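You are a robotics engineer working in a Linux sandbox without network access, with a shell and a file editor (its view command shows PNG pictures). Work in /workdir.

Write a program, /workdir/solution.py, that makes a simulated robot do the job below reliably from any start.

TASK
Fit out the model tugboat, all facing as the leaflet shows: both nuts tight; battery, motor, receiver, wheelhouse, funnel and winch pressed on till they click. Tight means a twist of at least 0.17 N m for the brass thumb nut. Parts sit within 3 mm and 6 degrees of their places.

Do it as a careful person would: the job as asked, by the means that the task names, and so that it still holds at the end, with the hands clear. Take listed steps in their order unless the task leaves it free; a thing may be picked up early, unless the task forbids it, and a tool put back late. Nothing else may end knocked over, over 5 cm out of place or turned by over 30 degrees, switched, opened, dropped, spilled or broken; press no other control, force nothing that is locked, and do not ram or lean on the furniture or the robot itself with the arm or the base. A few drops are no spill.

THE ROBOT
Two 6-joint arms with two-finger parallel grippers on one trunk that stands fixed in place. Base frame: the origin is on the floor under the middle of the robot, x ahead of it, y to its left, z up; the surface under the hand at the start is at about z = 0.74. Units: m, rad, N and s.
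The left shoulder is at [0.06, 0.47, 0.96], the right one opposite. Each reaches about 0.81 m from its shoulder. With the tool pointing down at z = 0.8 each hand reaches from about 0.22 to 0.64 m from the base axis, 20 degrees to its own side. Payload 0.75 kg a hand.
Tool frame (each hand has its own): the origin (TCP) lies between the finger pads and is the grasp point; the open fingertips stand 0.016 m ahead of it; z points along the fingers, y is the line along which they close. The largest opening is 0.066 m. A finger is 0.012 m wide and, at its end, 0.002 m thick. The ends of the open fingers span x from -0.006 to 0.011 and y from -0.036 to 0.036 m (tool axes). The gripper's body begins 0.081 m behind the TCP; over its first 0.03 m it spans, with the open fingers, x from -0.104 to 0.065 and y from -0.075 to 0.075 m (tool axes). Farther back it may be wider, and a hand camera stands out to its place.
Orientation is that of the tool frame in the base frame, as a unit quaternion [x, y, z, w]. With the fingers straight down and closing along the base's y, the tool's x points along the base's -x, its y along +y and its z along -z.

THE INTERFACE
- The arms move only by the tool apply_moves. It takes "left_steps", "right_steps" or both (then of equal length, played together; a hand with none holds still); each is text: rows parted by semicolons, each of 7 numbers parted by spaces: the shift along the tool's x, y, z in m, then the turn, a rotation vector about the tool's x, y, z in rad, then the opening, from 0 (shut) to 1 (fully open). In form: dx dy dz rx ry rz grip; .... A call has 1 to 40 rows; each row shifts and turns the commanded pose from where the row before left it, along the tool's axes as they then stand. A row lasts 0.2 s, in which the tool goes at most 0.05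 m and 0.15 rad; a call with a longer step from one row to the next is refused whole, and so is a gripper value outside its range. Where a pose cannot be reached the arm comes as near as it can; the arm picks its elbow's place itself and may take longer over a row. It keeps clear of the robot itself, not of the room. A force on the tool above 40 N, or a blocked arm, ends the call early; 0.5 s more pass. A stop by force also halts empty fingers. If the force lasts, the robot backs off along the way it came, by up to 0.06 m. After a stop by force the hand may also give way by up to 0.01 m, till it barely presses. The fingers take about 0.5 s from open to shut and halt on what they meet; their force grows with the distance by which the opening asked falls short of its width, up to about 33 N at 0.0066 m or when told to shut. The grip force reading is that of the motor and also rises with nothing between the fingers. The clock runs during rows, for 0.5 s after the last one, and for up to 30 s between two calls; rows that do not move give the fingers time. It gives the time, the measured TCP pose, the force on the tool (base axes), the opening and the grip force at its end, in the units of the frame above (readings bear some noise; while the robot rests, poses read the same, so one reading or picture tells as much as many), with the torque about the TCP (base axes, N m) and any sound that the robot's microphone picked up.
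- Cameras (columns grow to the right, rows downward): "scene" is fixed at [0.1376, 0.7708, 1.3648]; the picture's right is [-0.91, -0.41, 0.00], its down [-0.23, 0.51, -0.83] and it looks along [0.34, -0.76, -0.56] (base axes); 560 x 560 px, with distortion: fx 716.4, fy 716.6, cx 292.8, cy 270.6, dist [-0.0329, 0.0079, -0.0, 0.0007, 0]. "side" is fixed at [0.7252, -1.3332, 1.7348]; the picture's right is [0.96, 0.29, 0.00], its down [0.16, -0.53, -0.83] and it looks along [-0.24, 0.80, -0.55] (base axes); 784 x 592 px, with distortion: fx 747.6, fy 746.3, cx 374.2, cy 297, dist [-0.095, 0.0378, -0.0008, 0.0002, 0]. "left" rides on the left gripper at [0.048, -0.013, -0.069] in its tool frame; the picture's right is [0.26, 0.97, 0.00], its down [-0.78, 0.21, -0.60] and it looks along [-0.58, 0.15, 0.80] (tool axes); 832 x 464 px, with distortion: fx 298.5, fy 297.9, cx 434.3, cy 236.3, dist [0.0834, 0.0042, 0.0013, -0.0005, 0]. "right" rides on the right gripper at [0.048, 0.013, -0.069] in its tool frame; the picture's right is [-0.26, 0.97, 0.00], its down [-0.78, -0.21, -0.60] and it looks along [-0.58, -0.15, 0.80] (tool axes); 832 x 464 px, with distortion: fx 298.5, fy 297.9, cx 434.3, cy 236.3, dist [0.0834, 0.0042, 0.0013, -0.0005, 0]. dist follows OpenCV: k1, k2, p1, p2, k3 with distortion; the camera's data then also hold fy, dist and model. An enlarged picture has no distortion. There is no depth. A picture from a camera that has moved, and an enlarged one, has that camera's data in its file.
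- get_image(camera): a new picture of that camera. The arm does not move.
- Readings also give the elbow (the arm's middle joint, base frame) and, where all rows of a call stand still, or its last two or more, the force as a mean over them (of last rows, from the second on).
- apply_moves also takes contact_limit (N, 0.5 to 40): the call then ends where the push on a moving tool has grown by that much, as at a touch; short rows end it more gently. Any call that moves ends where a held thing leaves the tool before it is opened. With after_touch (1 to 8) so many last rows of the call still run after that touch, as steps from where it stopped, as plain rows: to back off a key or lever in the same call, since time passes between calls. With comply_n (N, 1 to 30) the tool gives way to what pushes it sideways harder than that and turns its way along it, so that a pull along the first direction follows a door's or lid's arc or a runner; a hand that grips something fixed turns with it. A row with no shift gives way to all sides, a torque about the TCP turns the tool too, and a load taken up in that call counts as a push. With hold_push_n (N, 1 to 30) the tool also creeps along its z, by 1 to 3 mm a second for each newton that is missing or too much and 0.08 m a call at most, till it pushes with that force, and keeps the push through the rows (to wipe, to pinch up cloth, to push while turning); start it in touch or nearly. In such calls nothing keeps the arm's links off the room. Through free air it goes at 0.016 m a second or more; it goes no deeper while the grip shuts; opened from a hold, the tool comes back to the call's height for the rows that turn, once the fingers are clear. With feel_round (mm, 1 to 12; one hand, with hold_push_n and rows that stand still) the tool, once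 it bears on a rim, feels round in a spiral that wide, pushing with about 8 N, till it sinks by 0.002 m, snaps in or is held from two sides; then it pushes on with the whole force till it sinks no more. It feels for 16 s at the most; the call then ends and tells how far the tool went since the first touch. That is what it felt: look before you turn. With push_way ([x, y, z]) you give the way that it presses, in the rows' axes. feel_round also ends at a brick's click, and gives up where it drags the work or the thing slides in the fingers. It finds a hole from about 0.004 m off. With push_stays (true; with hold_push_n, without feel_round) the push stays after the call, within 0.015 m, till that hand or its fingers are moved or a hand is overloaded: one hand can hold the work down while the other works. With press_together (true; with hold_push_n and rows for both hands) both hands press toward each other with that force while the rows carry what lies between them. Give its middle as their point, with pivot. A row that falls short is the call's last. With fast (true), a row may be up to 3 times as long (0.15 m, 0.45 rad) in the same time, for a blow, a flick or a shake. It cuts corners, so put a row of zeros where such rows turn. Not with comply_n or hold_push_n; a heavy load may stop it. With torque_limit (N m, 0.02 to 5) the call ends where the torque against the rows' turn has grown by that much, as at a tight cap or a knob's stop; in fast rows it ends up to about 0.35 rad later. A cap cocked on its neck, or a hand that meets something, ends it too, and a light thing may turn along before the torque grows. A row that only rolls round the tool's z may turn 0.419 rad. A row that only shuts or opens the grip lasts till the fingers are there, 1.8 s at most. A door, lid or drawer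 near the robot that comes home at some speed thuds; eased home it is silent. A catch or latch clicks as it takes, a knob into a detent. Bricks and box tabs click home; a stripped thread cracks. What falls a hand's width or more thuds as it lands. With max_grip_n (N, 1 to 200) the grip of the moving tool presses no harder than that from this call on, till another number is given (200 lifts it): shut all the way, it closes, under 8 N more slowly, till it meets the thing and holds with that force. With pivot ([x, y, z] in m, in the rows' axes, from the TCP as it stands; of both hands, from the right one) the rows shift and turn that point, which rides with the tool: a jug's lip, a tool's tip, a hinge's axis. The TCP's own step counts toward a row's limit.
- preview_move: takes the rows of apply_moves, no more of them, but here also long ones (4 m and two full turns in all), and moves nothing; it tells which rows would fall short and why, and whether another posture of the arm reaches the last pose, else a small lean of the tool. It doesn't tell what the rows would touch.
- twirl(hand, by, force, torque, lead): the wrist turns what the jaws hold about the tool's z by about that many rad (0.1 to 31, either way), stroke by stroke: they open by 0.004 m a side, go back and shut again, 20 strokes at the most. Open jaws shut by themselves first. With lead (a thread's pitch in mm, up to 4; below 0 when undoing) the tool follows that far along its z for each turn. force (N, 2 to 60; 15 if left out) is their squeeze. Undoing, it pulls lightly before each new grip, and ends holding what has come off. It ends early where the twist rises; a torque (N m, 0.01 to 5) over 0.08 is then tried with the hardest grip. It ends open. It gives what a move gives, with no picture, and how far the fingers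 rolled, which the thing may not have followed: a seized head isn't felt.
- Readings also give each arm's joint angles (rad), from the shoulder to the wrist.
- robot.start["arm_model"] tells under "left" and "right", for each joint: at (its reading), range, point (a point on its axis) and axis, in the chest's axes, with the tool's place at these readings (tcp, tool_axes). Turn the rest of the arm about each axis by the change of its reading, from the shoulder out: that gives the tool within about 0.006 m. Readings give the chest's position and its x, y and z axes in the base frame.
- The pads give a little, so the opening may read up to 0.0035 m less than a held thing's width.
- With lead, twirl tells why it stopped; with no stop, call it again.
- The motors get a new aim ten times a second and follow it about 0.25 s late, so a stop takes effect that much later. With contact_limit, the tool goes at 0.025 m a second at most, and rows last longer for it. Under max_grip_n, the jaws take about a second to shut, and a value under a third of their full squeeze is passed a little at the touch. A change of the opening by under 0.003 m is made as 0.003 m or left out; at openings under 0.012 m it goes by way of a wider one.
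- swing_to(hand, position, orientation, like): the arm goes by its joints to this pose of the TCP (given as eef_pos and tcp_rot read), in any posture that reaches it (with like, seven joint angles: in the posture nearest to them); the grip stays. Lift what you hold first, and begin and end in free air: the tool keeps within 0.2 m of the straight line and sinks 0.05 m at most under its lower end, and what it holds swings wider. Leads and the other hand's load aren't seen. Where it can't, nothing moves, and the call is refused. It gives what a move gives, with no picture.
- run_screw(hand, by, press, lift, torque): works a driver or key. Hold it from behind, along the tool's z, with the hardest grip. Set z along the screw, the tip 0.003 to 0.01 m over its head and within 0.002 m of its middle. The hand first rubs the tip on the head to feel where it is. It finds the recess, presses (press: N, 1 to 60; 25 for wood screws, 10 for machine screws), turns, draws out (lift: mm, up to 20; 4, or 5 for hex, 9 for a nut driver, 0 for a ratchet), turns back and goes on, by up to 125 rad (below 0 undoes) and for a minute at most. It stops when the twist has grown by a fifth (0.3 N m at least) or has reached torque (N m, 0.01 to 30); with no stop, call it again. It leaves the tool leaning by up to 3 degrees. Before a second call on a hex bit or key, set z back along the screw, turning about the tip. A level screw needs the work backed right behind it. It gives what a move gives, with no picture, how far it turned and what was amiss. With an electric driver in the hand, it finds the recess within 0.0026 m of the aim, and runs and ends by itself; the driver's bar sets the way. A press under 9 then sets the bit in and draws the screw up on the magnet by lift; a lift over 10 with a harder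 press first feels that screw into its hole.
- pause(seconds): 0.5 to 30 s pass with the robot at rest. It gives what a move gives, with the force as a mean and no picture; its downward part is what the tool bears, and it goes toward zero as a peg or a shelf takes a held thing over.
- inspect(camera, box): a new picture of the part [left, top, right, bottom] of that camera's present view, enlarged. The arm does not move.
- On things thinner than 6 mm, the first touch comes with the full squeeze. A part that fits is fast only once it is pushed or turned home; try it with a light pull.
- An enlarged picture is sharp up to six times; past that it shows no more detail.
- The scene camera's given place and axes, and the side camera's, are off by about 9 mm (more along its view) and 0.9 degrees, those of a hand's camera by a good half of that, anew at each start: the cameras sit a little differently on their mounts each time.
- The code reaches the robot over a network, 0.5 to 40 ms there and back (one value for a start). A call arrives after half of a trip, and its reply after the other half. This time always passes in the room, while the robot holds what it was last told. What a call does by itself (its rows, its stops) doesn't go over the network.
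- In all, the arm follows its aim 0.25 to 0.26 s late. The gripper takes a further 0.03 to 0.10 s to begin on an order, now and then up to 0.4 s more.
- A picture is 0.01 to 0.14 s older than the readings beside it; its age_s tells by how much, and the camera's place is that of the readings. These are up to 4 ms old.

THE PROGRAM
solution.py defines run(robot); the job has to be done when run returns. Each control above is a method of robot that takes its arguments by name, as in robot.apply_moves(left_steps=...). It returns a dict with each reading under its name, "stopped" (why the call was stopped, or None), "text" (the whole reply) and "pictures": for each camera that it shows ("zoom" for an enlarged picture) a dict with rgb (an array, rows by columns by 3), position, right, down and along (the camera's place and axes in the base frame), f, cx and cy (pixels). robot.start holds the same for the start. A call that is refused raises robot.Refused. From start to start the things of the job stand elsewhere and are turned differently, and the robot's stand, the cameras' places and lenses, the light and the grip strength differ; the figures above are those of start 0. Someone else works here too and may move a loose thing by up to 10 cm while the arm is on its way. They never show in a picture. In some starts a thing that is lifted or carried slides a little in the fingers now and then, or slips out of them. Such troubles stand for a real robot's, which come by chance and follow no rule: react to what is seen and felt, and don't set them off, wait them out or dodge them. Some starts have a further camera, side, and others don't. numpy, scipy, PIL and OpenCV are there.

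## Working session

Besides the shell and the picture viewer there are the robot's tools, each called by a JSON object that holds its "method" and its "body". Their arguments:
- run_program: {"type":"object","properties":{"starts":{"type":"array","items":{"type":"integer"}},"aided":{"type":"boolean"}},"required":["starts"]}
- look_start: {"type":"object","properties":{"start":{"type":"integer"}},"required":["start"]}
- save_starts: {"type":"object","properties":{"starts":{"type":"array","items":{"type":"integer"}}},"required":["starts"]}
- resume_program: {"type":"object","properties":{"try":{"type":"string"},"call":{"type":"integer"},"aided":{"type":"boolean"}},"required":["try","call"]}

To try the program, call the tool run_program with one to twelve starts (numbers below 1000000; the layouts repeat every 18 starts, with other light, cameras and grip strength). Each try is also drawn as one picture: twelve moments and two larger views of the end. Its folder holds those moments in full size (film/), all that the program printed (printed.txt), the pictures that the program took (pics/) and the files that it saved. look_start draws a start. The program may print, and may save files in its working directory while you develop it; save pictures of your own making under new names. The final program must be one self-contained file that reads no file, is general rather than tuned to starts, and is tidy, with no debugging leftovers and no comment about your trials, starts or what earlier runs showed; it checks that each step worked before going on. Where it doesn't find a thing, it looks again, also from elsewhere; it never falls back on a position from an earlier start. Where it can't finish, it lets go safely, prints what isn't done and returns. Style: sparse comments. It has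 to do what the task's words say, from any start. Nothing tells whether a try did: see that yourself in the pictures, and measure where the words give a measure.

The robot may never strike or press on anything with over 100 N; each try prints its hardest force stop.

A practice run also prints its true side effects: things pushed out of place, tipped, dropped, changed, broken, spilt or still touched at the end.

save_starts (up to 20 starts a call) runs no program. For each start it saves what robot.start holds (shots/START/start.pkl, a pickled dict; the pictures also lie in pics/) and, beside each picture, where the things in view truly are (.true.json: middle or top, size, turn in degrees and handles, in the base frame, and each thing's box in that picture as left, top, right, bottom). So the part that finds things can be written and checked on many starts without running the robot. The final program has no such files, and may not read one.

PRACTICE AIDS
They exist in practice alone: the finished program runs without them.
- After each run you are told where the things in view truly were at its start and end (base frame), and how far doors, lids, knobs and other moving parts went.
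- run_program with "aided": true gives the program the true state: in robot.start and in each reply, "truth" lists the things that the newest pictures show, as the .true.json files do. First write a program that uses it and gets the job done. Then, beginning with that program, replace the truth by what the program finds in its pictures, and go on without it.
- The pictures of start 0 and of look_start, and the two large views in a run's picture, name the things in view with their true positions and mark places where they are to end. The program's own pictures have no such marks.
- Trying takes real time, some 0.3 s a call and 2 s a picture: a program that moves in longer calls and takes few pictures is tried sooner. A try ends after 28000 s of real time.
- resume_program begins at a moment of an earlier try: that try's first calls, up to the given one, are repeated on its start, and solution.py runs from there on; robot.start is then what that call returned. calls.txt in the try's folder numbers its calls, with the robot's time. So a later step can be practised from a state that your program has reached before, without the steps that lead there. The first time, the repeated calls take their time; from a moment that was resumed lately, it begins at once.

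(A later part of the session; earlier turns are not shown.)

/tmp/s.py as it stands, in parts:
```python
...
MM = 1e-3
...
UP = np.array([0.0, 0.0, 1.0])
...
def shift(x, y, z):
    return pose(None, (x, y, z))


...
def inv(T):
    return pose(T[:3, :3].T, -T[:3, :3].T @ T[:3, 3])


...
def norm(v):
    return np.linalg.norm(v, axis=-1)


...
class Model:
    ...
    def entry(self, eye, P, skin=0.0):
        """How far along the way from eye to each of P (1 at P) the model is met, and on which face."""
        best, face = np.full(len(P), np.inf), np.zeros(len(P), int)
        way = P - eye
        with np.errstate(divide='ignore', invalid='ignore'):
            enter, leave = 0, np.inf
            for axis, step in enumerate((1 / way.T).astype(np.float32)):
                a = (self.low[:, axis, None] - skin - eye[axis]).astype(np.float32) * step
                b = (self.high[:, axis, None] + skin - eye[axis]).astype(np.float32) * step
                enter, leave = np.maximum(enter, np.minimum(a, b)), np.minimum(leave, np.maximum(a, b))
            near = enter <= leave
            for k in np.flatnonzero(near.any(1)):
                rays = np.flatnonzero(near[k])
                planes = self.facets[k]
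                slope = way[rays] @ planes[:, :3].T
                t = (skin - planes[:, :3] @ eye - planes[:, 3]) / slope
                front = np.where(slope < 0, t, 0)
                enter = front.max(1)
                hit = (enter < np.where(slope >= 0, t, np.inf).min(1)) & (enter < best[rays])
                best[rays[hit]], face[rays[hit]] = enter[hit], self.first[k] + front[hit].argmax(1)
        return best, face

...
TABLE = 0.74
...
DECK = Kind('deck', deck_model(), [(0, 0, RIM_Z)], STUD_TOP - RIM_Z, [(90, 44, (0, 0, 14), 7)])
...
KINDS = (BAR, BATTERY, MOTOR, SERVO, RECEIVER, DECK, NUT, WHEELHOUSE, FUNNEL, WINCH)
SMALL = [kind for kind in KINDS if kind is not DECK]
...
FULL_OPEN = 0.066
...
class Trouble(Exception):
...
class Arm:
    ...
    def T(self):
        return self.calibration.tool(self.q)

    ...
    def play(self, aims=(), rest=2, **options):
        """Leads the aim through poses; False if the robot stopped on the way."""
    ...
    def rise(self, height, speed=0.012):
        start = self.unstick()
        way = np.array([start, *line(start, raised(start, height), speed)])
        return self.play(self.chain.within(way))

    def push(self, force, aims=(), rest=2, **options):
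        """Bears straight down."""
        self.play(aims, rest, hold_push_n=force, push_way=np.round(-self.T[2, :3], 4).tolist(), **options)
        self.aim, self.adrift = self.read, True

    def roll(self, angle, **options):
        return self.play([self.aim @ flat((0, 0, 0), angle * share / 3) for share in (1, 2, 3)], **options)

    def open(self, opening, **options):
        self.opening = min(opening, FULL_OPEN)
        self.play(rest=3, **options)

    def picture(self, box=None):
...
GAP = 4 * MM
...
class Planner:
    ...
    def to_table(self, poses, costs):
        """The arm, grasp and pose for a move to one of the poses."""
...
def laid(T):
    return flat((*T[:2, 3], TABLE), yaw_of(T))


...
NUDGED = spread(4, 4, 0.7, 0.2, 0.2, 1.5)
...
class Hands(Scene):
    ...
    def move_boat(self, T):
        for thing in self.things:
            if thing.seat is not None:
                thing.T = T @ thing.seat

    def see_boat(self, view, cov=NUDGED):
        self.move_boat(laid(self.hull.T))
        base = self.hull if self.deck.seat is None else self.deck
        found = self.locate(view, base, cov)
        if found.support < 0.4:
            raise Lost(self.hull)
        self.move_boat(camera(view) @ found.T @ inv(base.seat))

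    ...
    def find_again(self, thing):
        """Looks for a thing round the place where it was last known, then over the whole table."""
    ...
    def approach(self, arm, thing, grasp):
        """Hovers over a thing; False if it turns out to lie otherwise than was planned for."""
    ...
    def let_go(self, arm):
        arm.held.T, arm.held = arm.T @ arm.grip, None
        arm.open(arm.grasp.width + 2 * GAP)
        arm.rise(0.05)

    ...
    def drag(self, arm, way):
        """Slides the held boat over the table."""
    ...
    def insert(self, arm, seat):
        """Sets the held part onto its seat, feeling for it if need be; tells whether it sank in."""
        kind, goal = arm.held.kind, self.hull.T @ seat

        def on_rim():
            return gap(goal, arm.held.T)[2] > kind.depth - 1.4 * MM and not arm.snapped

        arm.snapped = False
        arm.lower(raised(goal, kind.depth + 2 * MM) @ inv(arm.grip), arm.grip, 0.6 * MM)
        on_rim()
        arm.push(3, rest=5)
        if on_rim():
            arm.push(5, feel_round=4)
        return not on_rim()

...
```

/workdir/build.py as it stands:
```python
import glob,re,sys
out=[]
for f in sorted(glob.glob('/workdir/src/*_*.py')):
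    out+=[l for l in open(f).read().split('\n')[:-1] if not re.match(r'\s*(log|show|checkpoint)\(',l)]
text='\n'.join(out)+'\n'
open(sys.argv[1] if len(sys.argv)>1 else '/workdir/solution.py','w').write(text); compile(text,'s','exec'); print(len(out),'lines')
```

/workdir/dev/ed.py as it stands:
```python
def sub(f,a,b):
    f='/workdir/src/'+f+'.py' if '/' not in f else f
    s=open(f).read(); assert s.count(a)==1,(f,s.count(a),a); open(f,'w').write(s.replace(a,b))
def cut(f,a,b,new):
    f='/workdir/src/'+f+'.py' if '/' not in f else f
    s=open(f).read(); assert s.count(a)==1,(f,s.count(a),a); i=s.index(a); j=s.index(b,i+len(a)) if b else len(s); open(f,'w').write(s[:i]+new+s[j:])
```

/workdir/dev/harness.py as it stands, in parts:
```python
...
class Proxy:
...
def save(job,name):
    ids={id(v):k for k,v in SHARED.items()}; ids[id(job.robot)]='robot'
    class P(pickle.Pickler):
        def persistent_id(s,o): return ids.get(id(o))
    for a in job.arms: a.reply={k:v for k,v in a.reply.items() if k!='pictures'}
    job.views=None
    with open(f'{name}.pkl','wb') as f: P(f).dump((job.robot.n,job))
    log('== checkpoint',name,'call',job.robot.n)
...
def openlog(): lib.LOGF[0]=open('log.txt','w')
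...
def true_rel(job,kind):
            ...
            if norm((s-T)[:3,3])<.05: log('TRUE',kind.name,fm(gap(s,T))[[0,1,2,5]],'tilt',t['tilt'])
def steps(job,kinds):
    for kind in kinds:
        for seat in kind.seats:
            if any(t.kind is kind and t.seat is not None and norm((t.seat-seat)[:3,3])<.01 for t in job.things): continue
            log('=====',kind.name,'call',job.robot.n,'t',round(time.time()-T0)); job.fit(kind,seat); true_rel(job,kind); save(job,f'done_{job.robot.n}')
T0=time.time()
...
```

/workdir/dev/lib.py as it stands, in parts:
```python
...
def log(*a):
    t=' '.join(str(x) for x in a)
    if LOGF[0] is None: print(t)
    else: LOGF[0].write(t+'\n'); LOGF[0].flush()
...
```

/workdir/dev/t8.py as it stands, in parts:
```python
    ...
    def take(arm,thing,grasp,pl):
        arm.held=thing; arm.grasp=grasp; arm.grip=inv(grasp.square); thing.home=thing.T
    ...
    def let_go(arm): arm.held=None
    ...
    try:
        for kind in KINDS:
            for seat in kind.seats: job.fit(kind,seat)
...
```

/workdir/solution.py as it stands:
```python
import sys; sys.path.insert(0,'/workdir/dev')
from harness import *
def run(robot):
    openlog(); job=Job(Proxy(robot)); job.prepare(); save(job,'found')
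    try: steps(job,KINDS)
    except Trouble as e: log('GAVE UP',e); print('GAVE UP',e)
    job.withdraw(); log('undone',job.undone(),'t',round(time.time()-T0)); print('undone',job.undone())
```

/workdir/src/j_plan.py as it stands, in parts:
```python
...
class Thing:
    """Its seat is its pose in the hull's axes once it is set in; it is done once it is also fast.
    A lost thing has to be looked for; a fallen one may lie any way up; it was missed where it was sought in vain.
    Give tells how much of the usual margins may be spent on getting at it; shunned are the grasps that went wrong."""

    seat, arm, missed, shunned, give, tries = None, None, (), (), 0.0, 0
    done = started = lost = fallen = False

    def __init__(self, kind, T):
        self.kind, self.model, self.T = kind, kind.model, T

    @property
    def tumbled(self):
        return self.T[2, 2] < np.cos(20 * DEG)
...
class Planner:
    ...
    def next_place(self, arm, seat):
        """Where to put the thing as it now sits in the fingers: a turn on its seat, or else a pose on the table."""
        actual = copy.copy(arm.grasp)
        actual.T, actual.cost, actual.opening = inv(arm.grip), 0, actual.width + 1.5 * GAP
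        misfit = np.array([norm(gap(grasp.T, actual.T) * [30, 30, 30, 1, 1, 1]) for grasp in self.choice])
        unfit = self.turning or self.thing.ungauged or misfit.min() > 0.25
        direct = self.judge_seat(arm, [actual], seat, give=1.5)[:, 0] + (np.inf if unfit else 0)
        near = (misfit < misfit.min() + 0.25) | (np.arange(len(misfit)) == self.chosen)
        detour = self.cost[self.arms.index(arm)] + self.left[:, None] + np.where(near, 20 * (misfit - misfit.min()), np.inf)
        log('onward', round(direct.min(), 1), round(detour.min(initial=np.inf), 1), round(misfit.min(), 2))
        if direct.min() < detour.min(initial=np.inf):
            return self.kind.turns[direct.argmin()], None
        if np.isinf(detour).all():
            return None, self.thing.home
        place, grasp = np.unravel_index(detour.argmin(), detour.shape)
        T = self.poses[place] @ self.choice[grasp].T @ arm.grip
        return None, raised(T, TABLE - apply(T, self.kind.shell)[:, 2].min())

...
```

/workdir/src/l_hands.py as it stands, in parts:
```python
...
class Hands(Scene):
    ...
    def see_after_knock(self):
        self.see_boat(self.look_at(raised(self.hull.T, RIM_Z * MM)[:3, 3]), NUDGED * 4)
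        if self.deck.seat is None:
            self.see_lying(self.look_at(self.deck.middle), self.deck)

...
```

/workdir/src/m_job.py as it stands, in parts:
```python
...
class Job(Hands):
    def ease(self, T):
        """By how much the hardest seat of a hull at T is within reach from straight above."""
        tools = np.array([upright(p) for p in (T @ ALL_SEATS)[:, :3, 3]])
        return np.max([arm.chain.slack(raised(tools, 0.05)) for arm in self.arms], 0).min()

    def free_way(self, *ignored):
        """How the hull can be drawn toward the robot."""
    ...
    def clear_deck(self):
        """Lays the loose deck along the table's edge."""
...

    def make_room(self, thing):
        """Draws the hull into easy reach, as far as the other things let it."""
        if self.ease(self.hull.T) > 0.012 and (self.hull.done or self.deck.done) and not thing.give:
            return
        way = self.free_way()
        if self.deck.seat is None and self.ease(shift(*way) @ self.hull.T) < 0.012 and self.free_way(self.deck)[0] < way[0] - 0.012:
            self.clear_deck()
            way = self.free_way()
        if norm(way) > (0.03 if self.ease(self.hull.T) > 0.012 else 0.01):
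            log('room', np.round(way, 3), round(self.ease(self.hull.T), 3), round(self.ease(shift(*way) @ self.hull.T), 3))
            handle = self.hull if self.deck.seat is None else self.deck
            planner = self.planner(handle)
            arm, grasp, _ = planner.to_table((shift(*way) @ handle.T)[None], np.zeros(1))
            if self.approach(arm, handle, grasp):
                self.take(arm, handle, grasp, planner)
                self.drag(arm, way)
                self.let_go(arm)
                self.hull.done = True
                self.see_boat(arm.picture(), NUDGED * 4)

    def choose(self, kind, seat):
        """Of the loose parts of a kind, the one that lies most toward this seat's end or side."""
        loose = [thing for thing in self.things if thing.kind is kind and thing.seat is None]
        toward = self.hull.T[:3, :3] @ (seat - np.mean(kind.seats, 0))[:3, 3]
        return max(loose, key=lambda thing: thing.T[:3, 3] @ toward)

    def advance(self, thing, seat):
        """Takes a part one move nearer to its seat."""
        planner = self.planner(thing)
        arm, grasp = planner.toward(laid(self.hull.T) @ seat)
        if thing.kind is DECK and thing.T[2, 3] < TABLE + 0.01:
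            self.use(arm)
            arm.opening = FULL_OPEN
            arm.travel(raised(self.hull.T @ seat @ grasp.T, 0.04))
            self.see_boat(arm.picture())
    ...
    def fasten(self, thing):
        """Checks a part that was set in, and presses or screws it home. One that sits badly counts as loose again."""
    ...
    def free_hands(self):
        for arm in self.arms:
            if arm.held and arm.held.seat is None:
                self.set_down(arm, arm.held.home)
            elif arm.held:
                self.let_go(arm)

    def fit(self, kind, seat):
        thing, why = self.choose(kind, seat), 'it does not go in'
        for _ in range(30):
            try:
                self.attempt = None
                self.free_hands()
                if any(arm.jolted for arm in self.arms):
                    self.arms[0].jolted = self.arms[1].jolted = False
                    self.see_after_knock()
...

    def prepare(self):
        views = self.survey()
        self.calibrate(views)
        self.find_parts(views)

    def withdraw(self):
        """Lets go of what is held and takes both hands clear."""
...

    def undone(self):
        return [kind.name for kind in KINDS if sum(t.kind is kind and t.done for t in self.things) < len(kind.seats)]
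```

```bash
cd /workdir/dev && cat > e1.py <<'EOF'
from ed import *
sub('b_model','''        best, face = np.full(len(P), np.inf), np.zeros(len(P), int)
        way = P - eye
''','''        if len(P) > 9000:
            return tuple(np.concatenate(a) for a in zip(*(self.entry(eye, part, skin) for part in np.array_split(P, 4))))
        best, face = np.full(len(P), np.inf), np.zeros(len(P), int)
        way = P - eye
''')
sub('h_arm','''    def roll(self, angle''','''    def relax(self):
        """Gives way to what pushes the hand sideways, which would make a finger rub on its way out."""
        for _ in range(5):
            if norm(self.force[:2]) > 3:
                log('   relax', self.force)
                self.play([shift(*self.force[:2] * MM, 0) @ self.aim], rest=3)

    def roll(self, angle''')
sub('l_hands','''        arm.held.T, arm.held = arm.T @ arm.grip, None
        arm.open(arm.grasp.width + 2 * GAP)
''','''        arm.relax()
        thing, arm.held = arm.held, None
        arm.open(FULL_OPEN if thing.kind is DECK else arm.grasp.width + 2 * GAP)
''')
sub('l_hands','''        arm.push(3, rest=5)
        if on_rim() or arm.held.tries:
''','''        for force in (3, 5):
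            arm.push(force, rest=5)
            if not on_rim():
                break
        if on_rim() or arm.held.tries:
''')
sub('j_plan','''            return None, self.thing.home
''','''            raise Trouble(f'the {self.kind.name} sits badly in the fingers')
''')
cut('m_job','    def make_room(self, thing):','    def advance(','''    def make_room(self, thing):
        """Draws the hull into easy reach, as far as the other things let it; tells whether it tried to."""
        handle = self.hull if self.deck.seat is None else self.deck
        easy = self.ease(self.hull.T) > (0.012 if handle is self.hull else 0.002)
        perched = handle is self.hull and self.deck.T[2, 3] > TABLE + 0.01
        if perched or easy and handle.done and not thing.give:
            return False
        way = self.free_way()
        if handle is self.hull and self.ease(shift(*way) @ self.hull.T) < 0.012 and self.free_way(self.deck)[0] < way[0] - 0.012:
            self.clear_deck()
            way = self.free_way()
        if norm(way) < (0.03 if easy else 0.01):
            return False
        log('room', np.round(way, 3), round(self.ease(self.hull.T), 3), round(self.ease(shift(*way) @ self.hull.T), 3))
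        planner = self.planner(handle)
        arm, grasp, _ = planner.to_table((shift(*way) @ handle.T)[None], np.zeros(1))
        if self.approach(arm, handle, grasp):
            self.take(arm, handle, grasp, planner)
            self.drag(arm, way)
            self.let_go(arm)
            self.hull.done = True
            if handle is self.deck and not any(other.started for other in self.things):
                handle.done, handle.tries, handle.home = False, 0, handle.T
            else:
                self.see_boat(arm.picture(), NUDGED * 4)
        return True

    def choose(self, kind, seat):
        """Of the parts of a kind that are left, the one that lies most toward this seat's end or side."""
        left = [thing for thing in self.things if thing.kind is kind and not thing.done]
        toward = self.hull.T[:3, :3] @ (seat - np.mean(kind.seats, 0))[:3, 3]
        return max(left, key=lambda thing: thing.T[:3, 3] @ toward)

''')
sub('m_job','''                self.let_go(arm)
                return
            arm.rise(0.04)''','''                self.let_go(arm)
                if thing.kind is DECK:
                    self.move_boat(laid(thing.T @ inv(seat)))
                return
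            arm.rise(0.04)''')
cut('m_job','    def fit(self, kind, seat):','    def prepare(','''    def pending(self):
        """The seats that are still to be filled, in the leaflet's order: (kind, number) pairs."""
        return [(kind, k) for kind in KINDS for k in range(sum(t.kind is kind and t.done for t in self.things), len(kind.seats))]

    def take_step(self, thing, seat):
        self.attempt = None
        self.free_hands()
        if any(arm.jolted for arm in self.arms):
            self.arms[0].jolted = self.arms[1].jolted = False
            self.see_after_knock()
        for other in self.things:
            if other.lost and (other is thing or other.kind not in SMALL):
                self.find_again(other)
        if thing.seat is not None:
            self.fasten(thing)
        elif not self.make_room(thing):
            self.advance(thing, seat)

    def fit(self, kind, number):
        """Works on a seat for as long as it is the next one."""
        thing, why = self.choose(kind, kind.seats[number]), 'it does not go in'
        while self.pending()[:1] == [(kind, number)]:
            thing.steps += 1
            if thing.steps > 36 or thing.give > 3:
                raise Trouble(f'the {kind.name} could not be fitted: {why}')
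            try:
                self.take_step(thing, kind.seats[number])
            except Trouble as trouble:
                log(type(trouble).__name__.upper(), trouble)
                why = str(trouble)
                if isinstance(trouble, Lost):
                    trouble.thing.lost = True
                    trouble.thing.fallen |= trouble.thing.kind in SMALL
                elif isinstance(trouble, Stuck):
                    thing.give += 1.5
                elif self.attempt:
                    self.attempt[0].shunned += self.attempt[1:]
        self.move_boat(self.hull.T)

''')
cut('m_job','''
    def undone(self):''',None,'')
sub('j_plan','''seat, arm, missed, shunned, give, tries = None, None, (), (), 0.0, 0''','''seat, arm, missed, shunned, give, tries, steps = None, None, (), (), 0.0, 0, 0''')
cut('z_run','        for kind in KINDS:',None,'''        while job.pending():
            job.fit(*job.pending()[0])
    except (Trouble, robot.Refused) as trouble:
        print('Stopped:', trouble)
    job.withdraw()
    left = [kind.name for kind, _ in job.pending()]
    print('Not fitted: ' + ', '.join(left) if left else 'The tugboat is fitted out.')
''')
cut('/workdir/dev/harness.py','def steps(job,kinds):','T0=time','''def steps(job,kinds):
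    while job.pending() and job.pending()[0][0] in kinds:
        kind,k=job.pending()[0]
        log('=====',kind.name,'call',job.robot.n,'t',round(time.time()-T0)); job.fit(kind,k); true_rel(job,kind); save(job,f'done_{job.robot.n}')
''')
EOF
python3 e1.py; cd ..; cat > dev/full.py <<'EOF'
import sys; sys.path.insert(0,'/workdir/dev')
from harness import *
import resource
def run(robot):
    openlog(); job=Job(Proxy(robot)); job.prepare(); save(job,'found'); log('mem',resource.getrusage(0).ru_maxrss//1024)
    try: steps(job,KINDS)
    except Trouble as e: log('GAVE UP',e); print('GAVE UP',e)
    job.withdraw(); left=[k.name for k,_ in job.pending()]; log('undone',left,'t',round(time.time()-T0),'mem',resource.getrusage(0).ru_maxrss//1024); print('undone',left)
EOF
python3 build.py /tmp/s.py; tail -n 30 src/m_job.py; cat dev/t8.py
```

```text
2371 lines
            thing.steps += 1
            if thing.steps > 36 or thing.give > 3:
                raise Trouble(f'the {kind.name} could not be fitted: {why}')
            try:
                self.take_step(thing, kind.seats[number])
            except Trouble as trouble:
                log(type(trouble).__name__.upper(), trouble)
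                why = str(trouble)
                if isinstance(trouble, Lost):
                    trouble.thing.lost = True
                    trouble.thing.fallen |= trouble.thing.kind in SMALL
                elif isinstance(trouble, Stuck):
                    thing.give += 1.5
                elif self.attempt:
                    self.attempt[0].shunned += self.attempt[1:]
        self.move_boat(self.hull.T)

    def prepare(self):
        views = self.survey()
        self.calibrate(views)
        self.find_parts(views)

    def withdraw(self):
        """Lets go of what is held and takes both hands clear."""
        for _ in range(3):
            with contextlib.suppress(Trouble, self.robot.Refused):
                self.free_hands()
                for arm in self.arms:
                    self.park(arm)
                return
from harness import *
# offline walk through the plans
import lib
def mock(job,out):
    lib.log=lambda *a:out.append(a) if a[0] in('plan','room') else 0
    def take(arm,thing,grasp,pl):
        arm.held=thing; arm.grasp=grasp; arm.grip=inv(grasp.square); thing.home=thing.T
    def set_down(arm,T): arm.held.T=T; arm.held=None; out.append(('>',np.round(T[:2,3],2)))
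    def let_go(arm): arm.held=None
    def fasten(t): t.done=True
    job.approach=lambda *a:True; job.take=take; job.set_down=set_down; job.insert=job.inspect_seat=lambda *a:True; job.let_go=let_go; job.fasten=fasten
    job.lift=job.hover=job.see_boat=job.see_lying=job.use=job.press=lambda *a:0; job.drag=lambda arm,way:job.move_boat(shift(*way)@job.hull.T); lib.CHECK[0]=lambda *a:0
    for a in job.arms: a.picture=a.travel=lambda *a:0; a.snapped=True
def text(out): return ' '.join('%s%s%d%s'%(o[1][:3],o[2][0].upper(),abs(o[6]),('/%d'%o[8] if o[8] else '')+('(%.0f)'%o[10] if o[10]>4 else '')) if o[0]=='plan' else 'ROOM%d,%d'%(o[1][0]*1e3,o[3]*1e3) if o[0]=='room' else '>' if o[0]=='>' else str(o) for o in out)
if __name__=='__main__':
  for k in map(int,sys.argv[1:]):
    job=load(f'v/found{k}.pkl'); job.__class__=Job; job.hull.seat=np.eye(4); out=[]; t0=time.time(); mock(job,out)
    try:
        for kind in KINDS:
            for seat in kind.seats: job.fit(kind,seat)
    except Trouble as e: out.append(('FAIL',e))
    print(k,round(time.time()-t0),text(out),flush=True)
    if out[-1][0]=='FAIL' or os.environ.get('DRAW'):
        t=job.choose(kind,seat) if out[-1][0]=='FAIL' else job.deck; pl=job.planner(t); S=job.hull.T@seat; st=pl.stands(.034)
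        print('  at',np.round(t.T[:2,3],3),'seat',np.round(S[:2,3],3),'pick',pl.picks().min((1,2,3)),'put',[pl.judge_seat(a,grasps(kind),S).min() for a in job.arms],len(st))
        P=plan_grid(CELL); im=np.zeros((*P.shape[:2],3),np.uint8)+200; im[job.table.edge<0]=0; im[job.table.other<0]=(0,0,255); im[clearance(job.things,P+UP*.002)<0]=(0,120,0)
        for p in st[:,0,:2,3]: q=(p-job.table.corner)/CELL; cv2.circle(im,(int(q[1]),int(q[0])),2,(255,0,0),-1)
        cv2.imwrite(f'v/m{k}.png',im[::-1,::-1])
```

```bash
cd /workdir/dev && cat > e1.py <<'EOF'
from ed import *
sub('l_hands','''        thing, arm.held = arm.held, None
        arm.open(FULL_OPEN if''','''        thing, arm.held = arm.held, None
        thing.T = arm.T @ arm.grip
        arm.open(FULL_OPEN if''')
sub('/workdir/dev/t8.py','''        for kind in KINDS:
            for seat in kind.seats: job.fit(kind,seat)
''','''        while job.pending():
            kind,n=job.pending()[0]; seat=kind.seats[n]; job.fit(kind,n)
''')
sub('/workdir/dev/t8.py','''    def let_go(arm): arm.held=None
''','''    def let_go(arm):
        if arm.held.seat is not None: arm.held.T=job.hull.T@arm.held.seat
        arm.held=None
''')
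EOF
python3 e1.py; cd ..; (python3 dev/t8.py 0 1 2 3 4 5 6 7 8 > v/t8a.txt 2>&1 &); python3 dev/t8.py 9 10 11 12 13 14 15 16 17 > v/t8b.txt 2>&1; sleep 20; cat v/t8a.txt v/t8b.txt | cut -c1-420
```

```text
0 40 decL0 > ROOM-80,17 hulL5 balR30 > balL40 > balL5 balR5 > balL40 > balL5 batL0 motL15 > motL5 serR5/10 recL0 decL0 thuR0 > thuL0 thuR0 wheL0 funR10 winR5
1 48 ROOM-56,14 hulL0 balR20 > balL25 > balL5 balL30(4) > balL5 batL0 motL5 serR35 > serR0 recL35 > recL0 decL0 thuR15 > thuL0 thuR0 wheL0 funR0 > funL0 winR10
2 44 decL0 > ROOM-88,12 hulL0 balL20 balR10 > balL5 batL5 motL0 serR0 > serL5 recL20 decL0 ROOM-56,47 decL0 thuR48(5) > thuL2 thuR10 wheL0 funL40 > funL0 winR5 > winL0
3 64 decL0 > ROOM-92,36 hulL0 balR35 > balL5 balR5 > balL5 batL0 motL0 serL40/-10 > serL5 recL40/10 > recL0 decL0 thuR5 > thuL0 thuR5 wheL5 funR10 > funL0 winR10 > winL0
4 53 decL0 > ROOM-100,22 hulL0 balL20 balR10 > balL10 batL0 motL10 serL40/-10 > serL5 recL0 decL0 thuR20 > thuL0 thuR5 wheL0 funR30 > funL0 winR5 > winL0
5 37 decL0 > ROOM-88,13 hulL0 balR25 > balL10 balL40/20(6) > balL5 batL35 > batL0 motL0 serR0 recL10 decL0 thuR0 > thuL0 thuR0 wheL0 funR0 > funL0 winR10
6 48 balR0 > balL5 balR25 > balL5 batL15 motL0 serR20 > serL5 recL5 decL0 thuR5 > thuL0 thuL15 > thuL0 wheL0 funR40 > funL0 winL10
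7 26 ROOM-16,18 hulL0 balL25 > balL5 balR5 > balL5 batL0 motL10 serR10 > serL5 recL10 decL0 thuL10 thuR40 > thuL0 wheL0 funL0 winL10
9 26 decR0 > ROOM-88,18 hulR5 balR5 balR5 batL5 motL25 serR5 recL0 decR0 thuR10 > thuL0 thuR0 wheL45/10(4) > wheR5 funR0 winR20
10 47 decL0 > ROOM-72,22 hulL0 balL30 > balL5 balR5 > balL5 batL0 motL0 serL0 recL5 decL0 thuR30 > thuL0 thuR5 wheL0 funR30 > funL0 winR15 > winL0
11 35 decL0 > ROOM-68,21 hulL5 balR25 balR0 > balL20 batL35 > batL0 motL5 serR5 recL0 decL0 thuR0 > thuL0 thuR0 wheL0 funR10 winL10
12 47 decL0 > ROOM-88,15 hulL5 balR0 > balL20 balR0 > balL30 > balL5 batL0 motL0 serR25 > serR5 recL0 decL0 thuR45 > thuL0 thuR0 wheL5 funR30 > funL0 winR5
13 57 decL0 > ROOM-52,20 hulL0 balL15 balR0 > balL10 batL5 motL0 serR0 > serL5 recL20 > recL0 decL0 thuL35 > thuL0 thuR0 wheL0 funR10 > funL0 winR10 > winL0
14 28 decL10 > ROOM-92,-16 hulL15 balR40 > balL5 balR42 > balL5 batL5 motL20 > motL10 serR5 recL5 decL10 ROOM-56,16 decL15 thuR15 > thuL25 > thuL0 thuR0 wheL0 funR15 winR5
15 36 decL5 > ROOM-88,14 hulL0 balR40 > balL20 balR10 > balL30 > balL5 batL0 motL0 serL10 recL0 decL0 thuR0 > thuL0 thuR0 wheL10 funR5 > funL0 winR10
16 24 decL0 > ROOM-132,5 hulR15 balR35 > balR5 balR5 batL0 motL15 serR5 recL0 decR0 thuR5 > thuL0 thuR0 wheL30 > wheL0 funR5 winR0
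17 61 decL0 > ROOM-80,16 hulL0 balL30 > balL5 balR15 > balL5 batL40/10 > batL0 motL30/-30(10) > motL0 serR5 > serL5 recL10/10(4) decL0 thuR10 > thuL0 thuR5 wheL0 funL15 winR15 > winL0
```

```bash
cd /workdir && tail -n 1 v/t8a.txt | cut -c1-300; cp dev/full.py solution.py; pgrep -f t8.py
```

```text
7 26 ROOM-16,18 hulL0 balL25 > balL5 balR5 > balL5 batL0 motL10 serR10 > serL5 recL10 decL0 thuL10 thuR40 > thuL0 wheL0 funL0 winL10
13218
```

{"method": "run_program", "body": {"starts": [20,25,26,27,29,32,34,35], "aided": true}}

```text
start 20: the program ran to its end; ended at 1091 s after 530 calls; force stops 0; side effects: none; picture: runs/043_start20/film.png
truly, at the start (base frame, m): open tugboat hull middle [0.519, 0.167, 0.788], turned -88.0 degrees; green tugboat deck middle [0.357, 0.159, 0.754], turned -88.0 degrees; blue rudder servo middle [0.523, -0.207, 0.754], turned -27.0 degrees; ballast bar middle [0.591, -0.237, 0.748], turned -35.0 degrees; ballast bar middle [0.63, 0.138, 0.748], turned 61.0 degrees; yellow battery pack middle [0.614, 0.386, 0.754], turned -76.0 degrees; drive motor middle [0.49, 0.41, 0.755], turned -5.0 degrees; red radio receiver middle [0.659, 0.218, 0.748], turned 153.0 degrees; brass thumb nut middle [0.663, -0.062, 0.748], turned -127.0 degrees; brass thumb nut middle [0.405, -0.087, 0.748], turned -17.0 degrees; white wheelhouse middle [0.349, 0.406, 0.762], turned 152.0 degrees; orange funnel middle [0.641, 0.078, 0.761], turned -70.0 degrees; towing winch middle [0.383, -0.238, 0.753], turned -174.0 degrees; capstan drum middle [0.493, -0.29, 0.778], turned -90.0 degrees
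truly, at the end (base frame, m): open tugboat hull middle [0.436, 0.173, 0.788], turned -84.0 degrees; green tugboat deck middle [0.444, 0.112, 0.842], turned -85.0 degrees; blue rudder servo middle [0.467, 0.076, 0.792], turned -84.0 degrees; ballast bar middle [0.4, 0.192, 0.786], turned -84.0 degrees; ballast bar middle [0.467, 0.2, 0.786], turned 96.0 degrees; yellow battery pack middle [0.432, 0.205, 0.793], turned -84.0 degrees; drive motor middle [0.441, 0.125, 0.793], turned -83.0 degrees; red radio receiver middle [0.426, 0.259, 0.786], turned -84.0 degrees; brass thumb nut middle [0.663, -0.062, 0.748], turned -127.0 degrees; brass thumb nut middle [0.405, -0.087, 0.748], turned -17.0 degrees; white wheelhouse middle [0.349, 0.406, 0.762], turned 152.0 degrees; orange funnel middle [0.641, 0.078, 0.761], turned -70.0 degrees; towing winch middle [0.383, -0.238, 0.753], turned -174.0 degrees; brass crown nut middle [0.363, -0.48, 0.748], turned 90.0 degrees; capstan bar middle [0.398, -0.675, 0.757], turned -88.0 degrees; planked capstan base middle [0.503, -0.45, 0.798], turned -90.0 degrees
GAVE UP the thumb nut could not be fitted: the hull is not to be found
undone ['thumb nut', 'thumb nut', 'wheelhouse', 'funnel', 'winch']

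start 25: the program ran to its end; ended at 1447 s after 711 calls; force stops 0; side effects: none; picture: runs/043_start25/film.png
truly, at the start (base frame, m): open tugboat hull middle [0.534, 0.239, 0.788], turned 84.0 degrees; green tugboat deck middle [0.311, 0.162, 0.754], turned -90.0 degrees; blue rudder servo middle [0.509, -0.255, 0.754], turned -79.0 degrees; ballast bar middle [0.502, -0.117, 0.748], turned 2.0 degrees; ballast bar middle [0.416, 0.189, 0.748], turned 117.0 degrees; yellow battery pack middle [0.415, 0.339, 0.754], turned -120.0 degrees; drive motor middle [0.507, 0.452, 0.755], turned 59.0 degrees; red radio receiver middle [0.244, 0.375, 0.748], turned 143.0 degrees; brass thumb nut middle [0.451, -0.014, 0.748], turned 142.0 degrees; brass thumb nut middle [0.576, 0.029, 0.748], turned 145.0 degrees; white wheelhouse middle [0.352, 0.421, 0.762], turned -110.0 degrees; orange funnel middle [0.409, 0.041, 0.761], turned 59.0 degrees; towing winch middle [0.302, -0.097, 0.753], turned -101.0 degrees; capstan drum middle [0.443, -0.29, 0.778], turned -90.0 degrees; tugboat leaflet middle [0.741, 0.087, 0.873], turned -95.0 degrees
truly, at the end (base frame, m): open tugboat hull middle [0.505, 0.238, 0.788], turned 87.0 degrees; green tugboat deck middle [0.505, 0.238, 0.836], turned 87.0 degrees; blue rudder servo middle [0.491, 0.338, 0.792], turned 87.0 degrees; ballast bar middle [0.47, 0.216, 0.786], turned -93.0 degrees; yellow battery pack middle [0.504, 0.206, 0.793], turned 87.0 degrees; drive motor middle [0.508, 0.286, 0.793], turned 87.0 degrees; red radio receiver middle [0.501, 0.152, 0.786], turned -93.0 degrees; brass thumb nut middle [0.499, 0.118, 0.834], turned 98.0 degrees; brass thumb nut middle [0.512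, 0.367, 0.834], turned -96.0 degrees; white wheelhouse middle [0.502, 0.191, 0.866], turned 87.0 degrees; orange funnel middle [0.505, 0.245, 0.865], turned -5.0 degrees; towing winch middle [0.508, 0.291, 0.857], turned 87.0 degrees; brass crown nut middle [0.313, -0.48, 0.748], turned 90.0 degrees; planked capstan base middle [0.453, -0.45, 0.798], turned -90.0 degrees; capstan bar middle [0.348, -0.675, 0.757], turned -88.0 degrees; capstan bar middle [0.39, -0.675, 0.757], turned -93.0 degrees
undone []

start 26: the program ran to its end; ended at 1943 s after 920 calls; force stops 0; side effects: none; picture: runs/043_start26/film.png
truly, at the start (base frame, m): open tugboat hull middle [0.476, 0.198, 0.788], turned -97.0 degrees; green tugboat deck middle [0.314, 0.127, 0.754], turned -88.0 degrees; blue rudder servo middle [0.34, -0.093, 0.754], turned 9.0 degrees; ballast bar middle [0.455, 0.001, 0.748], turned 14.0 degrees; ballast bar middle [0.35, -0.176, 0.748], turned 59.0 degrees; yellow battery pack middle [0.55, 0.413, 0.754], turned -42.0 degrees; drive motor middle [0.611, 0.062, 0.755], turned 175.0 degrees; red radio receiver middle [0.362, 0.418, 0.748], turned 43.0 degrees; brass thumb nut middle [0.435, -0.104, 0.748], turned -127.0 degrees; brass thumb nut middle [0.59, -0.18, 0.748], turned -145.0 degrees; white wheelhouse middle [0.294, 0.348, 0.762], turned 66.0 degrees; orange funnel middle [0.62, -0.02, 0.761], turned -111.0 degrees; towing winch middle [0.445, -0.049, 0.753], turned -57.0 degrees; capstan drum middle [0.443, -0.29, 0.778], turned -90.0 degrees; planked capstan base middle [0.453, -0.45, 0.798], turned -90.0 degrees; brass crown nut middle [0.313, -0.48, 0.748], turned 90.0 degrees
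truly, at the end (base frame, m): open tugboat hull middle [0.473, 0.201, 0.788], turned -97.0 degrees; green tugboat deck middle [0.473, 0.201, 0.836], turned -97.0 degrees; blue rudder servo middle [0.481, 0.099, 0.792], turned -97.0 degrees; ballast bar middle [0.509, 0.22, 0.786], turned 83.0 degrees; yellow battery pack middle [0.476, 0.233, 0.793], turned -97.0 degrees; drive motor middle [0.467, 0.153, 0.793], turned -97.0 degrees; red radio receiver middle [0.483, 0.287, 0.786], turned 83.0 degrees; brass thumb nut middle [0.487, 0.32, 0.834], turned 28.0 degrees; brass thumb nut middle [0.457, 0.072, 0.834], turned -24.0 degrees; white wheelhouse middle [0.479, 0.248, 0.866], turned -97.0 degrees; orange funnel middle [0.473, 0.194, 0.865], turned 62.0 degrees; towing winch middle [0.467, 0.148, 0.857], turned 83.0 degrees; brass crown nut middle [0.313, -0.48, 0.748], turned 90.0 degrees; capstan bar middle [0.348, -0.675, 0.757], turned -88.0 degrees; planked capstan base middle [0.453, -0.45, 0.798], turned -90.0 degrees; capstan bar middle [0.39, -0.675, 0.757], turned -93.0 degrees
undone []

start 27: the program ran to its end; ended at 1389 s after 654 calls; force stops 0; side effects: none; picture: runs/043_start27/film.png
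truly, at the start (base frame, m): open tugboat hull middle [0.47, -0.06, 0.788], turned -91.0 degrees; green tugboat deck middle [0.296, -0.069, 0.754], turned -88.0 degrees; blue rudder servo middle [0.283, -0.298, 0.754], turned 17.0 degrees; ballast bar middle [0.449, -0.301, 0.748], turned 49.0 degrees; ballast bar middle [0.349, -0.351, 0.748], turned 159.0 degrees; yellow battery pack middle [0.372, 0.206, 0.754], turned 106.0 degrees; drive motor middle [0.463, 0.168, 0.755], turned -158.0 degrees; red radio receiver middle [0.272, 0.192, 0.748], turned -170.0 degrees; brass thumb nut middle [0.454, -0.404, 0.748], turned 151.0 degrees; brass thumb nut middle [0.6, -0.292, 0.748], turned -151.0 degrees; white wheelhouse middle [0.598, 0.023, 0.762], turned -84.0 degrees; orange funnel middle [0.286, -0.411, 0.761], turned 67.0 degrees; towing winch middle [0.621, -0.137, 0.753], turned -159.0 degrees; capstan drum middle [0.443, -0.49, 0.778], turned -90.0 degrees; planked capstan base middle [0.453, -0.65, 0.798], turned -90.0 degrees; brass crown nut middle [0.313, -0.68, 0.748], turned 90.0 degrees
truly, at the end (base frame, m): open tugboat hull middle [0.38, -0.042, 0.788], turned -90.0 degrees; green tugboat deck middle [0.38, -0.042, 0.836], turned -90.0 degrees; blue rudder servo middle [0.399, -0.142, 0.792], turned -90.0 degrees; ballast bar middle [0.414, -0.019, 0.786], turned 90.0 degrees; ballast bar middle [0.346, -0.019, 0.786], turned -90.0 degrees; yellow battery pack middle [0.38, -0.01, 0.793], turned -90.0 degrees; drive motor middle [0.379, -0.09, 0.793], turned -90.0 degrees; red radio receiver middle [0.38, 0.044, 0.786], turned 90.0 degrees; brass thumb nut middle [0.379, -0.172, 0.834], turned 128.0 degrees; brass thumb nut middle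 [0.38, 0.078, 0.834], turned 60.0 degrees; white wheelhouse middle [0.38, 0.005, 0.866], turned -90.0 degrees; orange funnel middle [0.38, -0.049, 0.865], turned -18.0 degrees; towing winch middle [0.38, -0.095, 0.857], turned -90.0 degrees; capstan drum middle [0.443, -0.49, 0.778], turned -90.0 degrees; brass crown nut middle [0.313, -0.68, 0.748], turned 90.0 degrees; planked capstan base middle [0.453, -0.65, 0.798], turned -90.0 degrees
undone []

start 29: the program ran to its end; ended at 1636 s after 784 calls; force stops 0; side effects: none; picture: runs/043_start29/film.png
truly, at the start (base frame, m): open tugboat hull middle [0.453, 0.032, 0.788], turned -86.0 degrees; green tugboat deck middle [0.288, 0.078, 0.754], turned -88.0 degrees; blue rudder servo middle [0.279, -0.219, 0.754], turned 12.0 degrees; ballast bar middle [0.626, -0.293, 0.748], turned -156.0 degrees; ballast bar middle [0.421, -0.233, 0.748], turned 50.0 degrees; yellow battery pack middle [0.61, 0.107, 0.754], turned 1.0 degrees; drive motor middle [0.53, 0.244, 0.755], turned 10.0 degrees; red radio receiver middle [0.426, 0.281, 0.748], turned 156.0 degrees; brass thumb nut middle [0.355, -0.229, 0.748], turned 143.0 degrees; brass thumb nut middle [0.485, -0.277, 0.748], turned -141.0 degrees; white wheelhouse middle [0.306, 0.348, 0.762], turned -83.0 degrees; orange funnel middle [0.559, -0.138, 0.761], turned 176.0 degrees; towing winch middle [0.562, 0.184, 0.753], turned -150.0 degrees; capstan drum middle [0.443, -0.39, 0.778], turned -90.0 degrees
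truly, at the end (base frame, m): open tugboat hull middle [0.38, 0.035, 0.788], turned -86.0 degrees; green tugboat deck middle [0.38, 0.035, 0.836], turned -86.0 degrees; blue rudder servo middle [0.408, -0.063, 0.792], turned -86.0 degrees; ballast bar middle [0.413, 0.061, 0.786], turned -86.0 degrees; ballast bar middle [0.345, 0.056, 0.786], turned -86.0 degrees; yellow battery pack middle [0.378, 0.067, 0.793], turned -86.0 degrees; drive motor middle [0.384, -0.013, 0.793], turned -86.0 degrees; red radio receiver middle [0.374, 0.121, 0.786], turned 94.0 degrees; brass thumb nut middle [0.371, 0.155, 0.834], turned 95.0 degrees; brass thumb nut middle [0.39, -0.094, 0.834], turned 144.0 degrees; white wheelhouse middle [0.377, 0.081, 0.866], turned -86.0 degrees; orange funnel middle [0.381, 0.027, 0.865], turned -116.0 degrees; towing winch middle [0.384, -0.018, 0.857], turned 94.0 degrees; brass crown nut middle [0.313, -0.58, 0.748], turned 90.0 degrees; capstan drum middle [0.443, -0.39, 0.778], turned -90.0 degrees; planked capstan base middle [0.453, -0.55, 0.798], turned -90.0 degrees
undone []

start 32: the program ran to its end; ended at 1733 s after 828 calls; force stops 0; side effects: none; picture: runs/043_start32/film.png
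truly, at the start (base frame, m): open tugboat hull middle [0.518, 0.011, 0.788], turned -90.0 degrees; green tugboat deck middle [0.375, 0.003, 0.754], turned -91.0 degrees; blue rudder servo middle [0.531, -0.267, 0.754], turned 163.0 degrees; ballast bar middle [0.478, -0.22, 0.748], turned -170.0 degrees; ballast bar middle [0.699, -0.249, 0.748], turned -129.0 degrees; yellow battery pack middle [0.43, 0.254, 0.754], turned -150.0 degrees; drive motor middle [0.624, 0.199, 0.755], turned 150.0 degrees; red radio receiver middle [0.578, 0.269, 0.748], turned 24.0 degrees; brass thumb nut middle [0.335, -0.303, 0.748], turned -64.0 degrees; brass thumb nut middle [0.359, -0.219, 0.748], turned -67.0 degrees; white wheelhouse middle [0.312, 0.265, 0.762], turned 146.0 degrees; orange funnel middle [0.611, -0.171, 0.761], turned 27.0 degrees; towing winch middle [0.604, -0.313, 0.753], turned 124.0 degrees; capstan drum middle [0.493, -0.44, 0.778], turned -90.0 degrees
truly, at the end (base frame, m): open tugboat hull middle [0.353, 0.006, 0.788], turned -84.0 degrees; green tugboat deck middle [0.354, 0.005, 0.836], turned -84.0 degrees; blue rudder servo middle [0.384, -0.091, 0.792], turned -84.0 degrees; ballast bar middle [0.318, 0.025, 0.786], turned -84.0 degrees; ballast bar middle [0.385, 0.033, 0.786], turned -84.0 degrees; yellow battery pack middle [0.35, 0.038, 0.793], turned -84.0 degrees; drive motor middle [0.358, -0.042, 0.793], turned -84.0 degrees; red radio receiver middle [0.345, 0.092, 0.786], turned 96.0 degrees; brass thumb nut middle [0.367, -0.123, 0.834], turned -48.0 degrees; brass thumb nut middle [0.341, 0.125, 0.834], turned 89.0 degrees; white wheelhouse middle [0.349, 0.051, 0.866], turned -84.0 degrees; orange funnel middle [0.354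, -0.003, 0.865], turned 96.0 degrees; towing winch middle [0.359, -0.048, 0.857], turned -84.0 degrees; brass crown nut middle [0.363, -0.63, 0.748], turned 90.0 degrees; capstan drum middle [0.493, -0.44, 0.778], turned -90.0 degrees; planked capstan base middle [0.503, -0.6, 0.798], turned -90.0 degrees
undone []

start 34: the program ran to its end; ended at 2334 s after 1078 calls; force stops 1, the hardest at 40 N; side effects: none; picture: runs/043_start34/film.png
truly, at the start (base frame, m): open tugboat hull middle [0.509, -0.023, 0.788], turned -91.0 degrees; green tugboat deck middle [0.325, 0.039, 0.754], turned 92.0 degrees; blue rudder servo middle [0.46, -0.271, 0.754], turned -174.0 degrees; ballast bar middle [0.63, -0.099, 0.748], turned 98.0 degrees; ballast bar middle [0.502, -0.244, 0.748], turned -86.0 degrees; yellow battery pack middle [0.441, 0.225, 0.754], turned 13.0 degrees; drive motor middle [0.279, 0.238, 0.755], turned -6.0 degrees; red radio receiver middle [0.529, 0.225, 0.748], turned 74.0 degrees; brass thumb nut middle [0.348, -0.25, 0.748], turned 59.0 degrees; brass thumb nut middle [0.25, -0.187, 0.748], turned 144.0 degrees; white wheelhouse middle [0.665, 0.195, 0.762], turned -117.0 degrees; orange funnel middle [0.425, -0.383, 0.761], turned -72.0 degrees; towing winch middle [0.291, -0.304, 0.753], turned 40.0 degrees
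truly, at the end (base frame, m): open tugboat hull middle [0.382, 0.026, 0.788], turned -91.0 degrees; green tugboat deck middle [0.383, 0.026, 0.836], turned -91.0 degrees; blue rudder servo middle [0.401, -0.074, 0.792], turned -91.0 degrees; ballast bar middle [0.416, 0.049, 0.786], turned -91.0 degrees; ballast bar middle [0.349, 0.05, 0.786], turned -91.0 degrees; yellow battery pack middle [0.383, 0.058, 0.793], turned -91.0 degrees; drive motor middle [0.382, -0.022, 0.793], turned -91.0 degrees; brass thumb nut middle [0.381, -0.104, 0.834], turned -142.0 degrees; brass thumb nut middle [0.384, 0.146, 0.834], turned 71.0 degrees; white wheelhouse middle [0.383, 0.073, 0.866], turned -91.0 degrees; orange funnel middle [0.383, 0.019, 0.865], turned 46.0 degrees; towing winch middle [0.382, -0.027, 0.857], turned -91.0 degrees; capstan drum middle [0.443, -0.49, 0.778], turned -90.0 degrees; brass crown nut middle [0.313, -0.68, 0.748], turned 90.0 degrees; planked capstan base middle [0.453, -0.65, 0.798], turned -90.0 degrees
undone []

start 35: the program ran to its end; ended at 1670 s after 800 calls; force stops 0; side effects: none; picture: runs/043_start35/film.png
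truly, at the start (base frame, m): open tugboat hull middle [0.461, 0.14, 0.788], turned -86.0 degrees; green tugboat deck middle [0.3, 0.094, 0.754], turned -85.0 degrees; blue rudder servo middle [0.363, -0.226, 0.754], turned 63.0 degrees; ballast bar middle [0.586, -0.179, 0.748], turned -128.0 degrees; ballast bar middle [0.607, 0.091, 0.748], turned 147.0 degrees; yellow battery pack middle [0.587, 0.367, 0.754], turned -84.0 degrees; drive motor middle [0.613, 0.17, 0.755], turned -121.0 degrees; red radio receiver middle [0.309, 0.293, 0.748], turned -81.0 degrees; brass thumb nut middle [0.478, -0.065, 0.748], turned 47.0 degrees; brass thumb nut middle [0.464, -0.119, 0.748], turned -35.0 degrees; white wheelhouse middle [0.4, 0.357, 0.762], turned -160.0 degrees; orange funnel middle [0.318, -0.104, 0.761], turned -176.0 degrees; towing winch middle [0.552, -0.115, 0.753], turned -138.0 degrees; capstan drum middle [0.443, -0.34, 0.778], turned -90.0 degrees; planked capstan base middle [0.453, -0.5, 0.798], turned -90.0 degrees; brass crown nut middle [0.313, -0.53, 0.748], turned 90.0 degrees
truly, at the end (base frame, m): open tugboat hull middle [0.381, 0.144, 0.788], turned -85.0 degrees; green tugboat deck middle [0.381, 0.144, 0.836], turned -85.0 degrees; blue rudder servo middle [0.409, 0.046, 0.792], turned -85.0 degrees; ballast bar middle [0.345, 0.165, 0.786], turned 95.0 degrees; ballast bar middle [0.413, 0.17, 0.786], turned -85.0 degrees; drive motor middle [0.385, 0.096, 0.793], turned -85.0 degrees; red radio receiver middle [0.373, 0.23, 0.786], turned 95.0 degrees; brass thumb nut middle [0.37, 0.264, 0.834], turned 99.0 degrees; brass thumb nut middle [0.392, 0.015, 0.834], turned -51.0 degrees; white wheelhouse middle [0.377, 0.19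, 0.866], turned -85.0 degrees; orange funnel middle [0.382, 0.136, 0.865], turned 139.0 degrees; towing winch middle [0.386, 0.09, 0.857], turned 95.0 degrees; brass crown nut middle [0.313, -0.53, 0.748], turned 90.0 degrees; planked capstan base middle [0.453, -0.5, 0.798], turned -90.0 degrees; capstan drum middle [0.443, -0.34, 0.778], turned -90.0 degrees; capstan bar middle [0.348, -0.725, 0.757], turned -88.0 degrees
undone []
```

```bash
cd /workdir; awk '/===== deck/,0' runs/043_start20/log.txt | grep -v "   lower" | grep -v checkpoint | cut -c1-170 | head -50; grep -h "mem" runs/043_start*/log.txt | tr '\n' ' '
```

```text
===== deck call 349 t 1132
plan deck left w 44 tilt 0 skew 0 cost 0.0 0.0
locate hull 0.78 631 [ 0.36  0.03 -0.05 -0.05 -0.13  0.01]
locate deck 0.42 652 [ 0.26  1.25  0.6   0.04 -0.21 -0.44]
shut 0.0433 0.044 [-0.04  0.96 -0.12  0.04  0.04  0.19]
held deck 0.42 885 [-0.02 -0.   -0.4   0.2  -0.12  0.79] slid 0.43 881 [-0.44 -0.02 -0.54  0.19 -0.37  0.85]
onward 0.0 inf 0.02
held deck 0.51 885 [ 0.02 -0.05 -0.44  0.21  0.02  0.83] slid 0.51 879 [-0.66 -0.05 -0.59  0.22 -0.23  0.85]
at [ 0.14  0.07 16.78 -0.11  0.1   0.11] [ 0.14 -0.64  0.27]
at [ 1.41  0.73 13.24  0.09 -0.33  0.11] [0.39 0.14 1.8 ]
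at [ 1.62  0.8  11.63  0.09 -0.33  0.1 ] [0.68 0.38 3.06]
at [ 1.62  0.8  11.63  0.09 -0.33  0.1 ] [0.68 0.38 3.06]
  #370 apply_moves {'hold_push_n': 5, 'feel_round': 4} | the left tool went since the first touch: [0.0008, -0.0008, -0.0078] stopped in row 2 (left hand): it sank and be
at [ 2.3   1.77  3.8   0.18 -0.26  0.26] [0.01 0.72 3.38]
pressed 4 [437.4 172.6 849.2] [ 0.47 -0.62  2.83]
locate deck 0.24 637 [ 0.67  0.11 -0.82 -0.03 -0.02  0.4 ]
locate deck 0.41 606 [-0.44  1.48  1.3   3.78 -2.72  0.94]
===== thumb nut call 375 t 1192
room [-0.064  0.     0.   ] 0.002 0.042
plan deck left w 44 tilt 0 skew 0 cost 0.0 0.0
locate deck 0.34 658 [ 6.18  2.4   0.37 -0.02  0.04  2.21]
LOST the hull is not where it was
again 0.3039788461458108 534
again 0.23468710200204904 510
again 0.3484902057912911 643
STUCK the hull is not to be found
again 0.29814512249016323 532
again 0.23872271857716068 507
again 0.35065129475734463 640
STUCK the hull is not to be found
again 0.3086852275158232 536
again 0.23902920118011098 507
again 0.34217811437194584 644
STUCK the hull is not to be found
GAVE UP the thumb nut could not be fitted: the hull is not to be found
undone ['thumb nut', 'thumb nut', 'wheelhouse', 'funnel', 'winch'] t 1578 mem 544
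mem 514 undone ['thumb nut', 'thumb nut', 'wheelhouse', 'funnel', 'winch'] t 1578 mem 544 mem 484 undone [] t 2091 mem 485 mem 477 undone [] t 2569 mem 524 mem 479 undone [] t 2038 mem 481 mem 471 undone [] t 2477 mem 473 mem 491 undone [] t 2391 mem 492 mem 487 undone [] t 3556 mem 488 mem 477 undone [] t 2437 mem 479 
```

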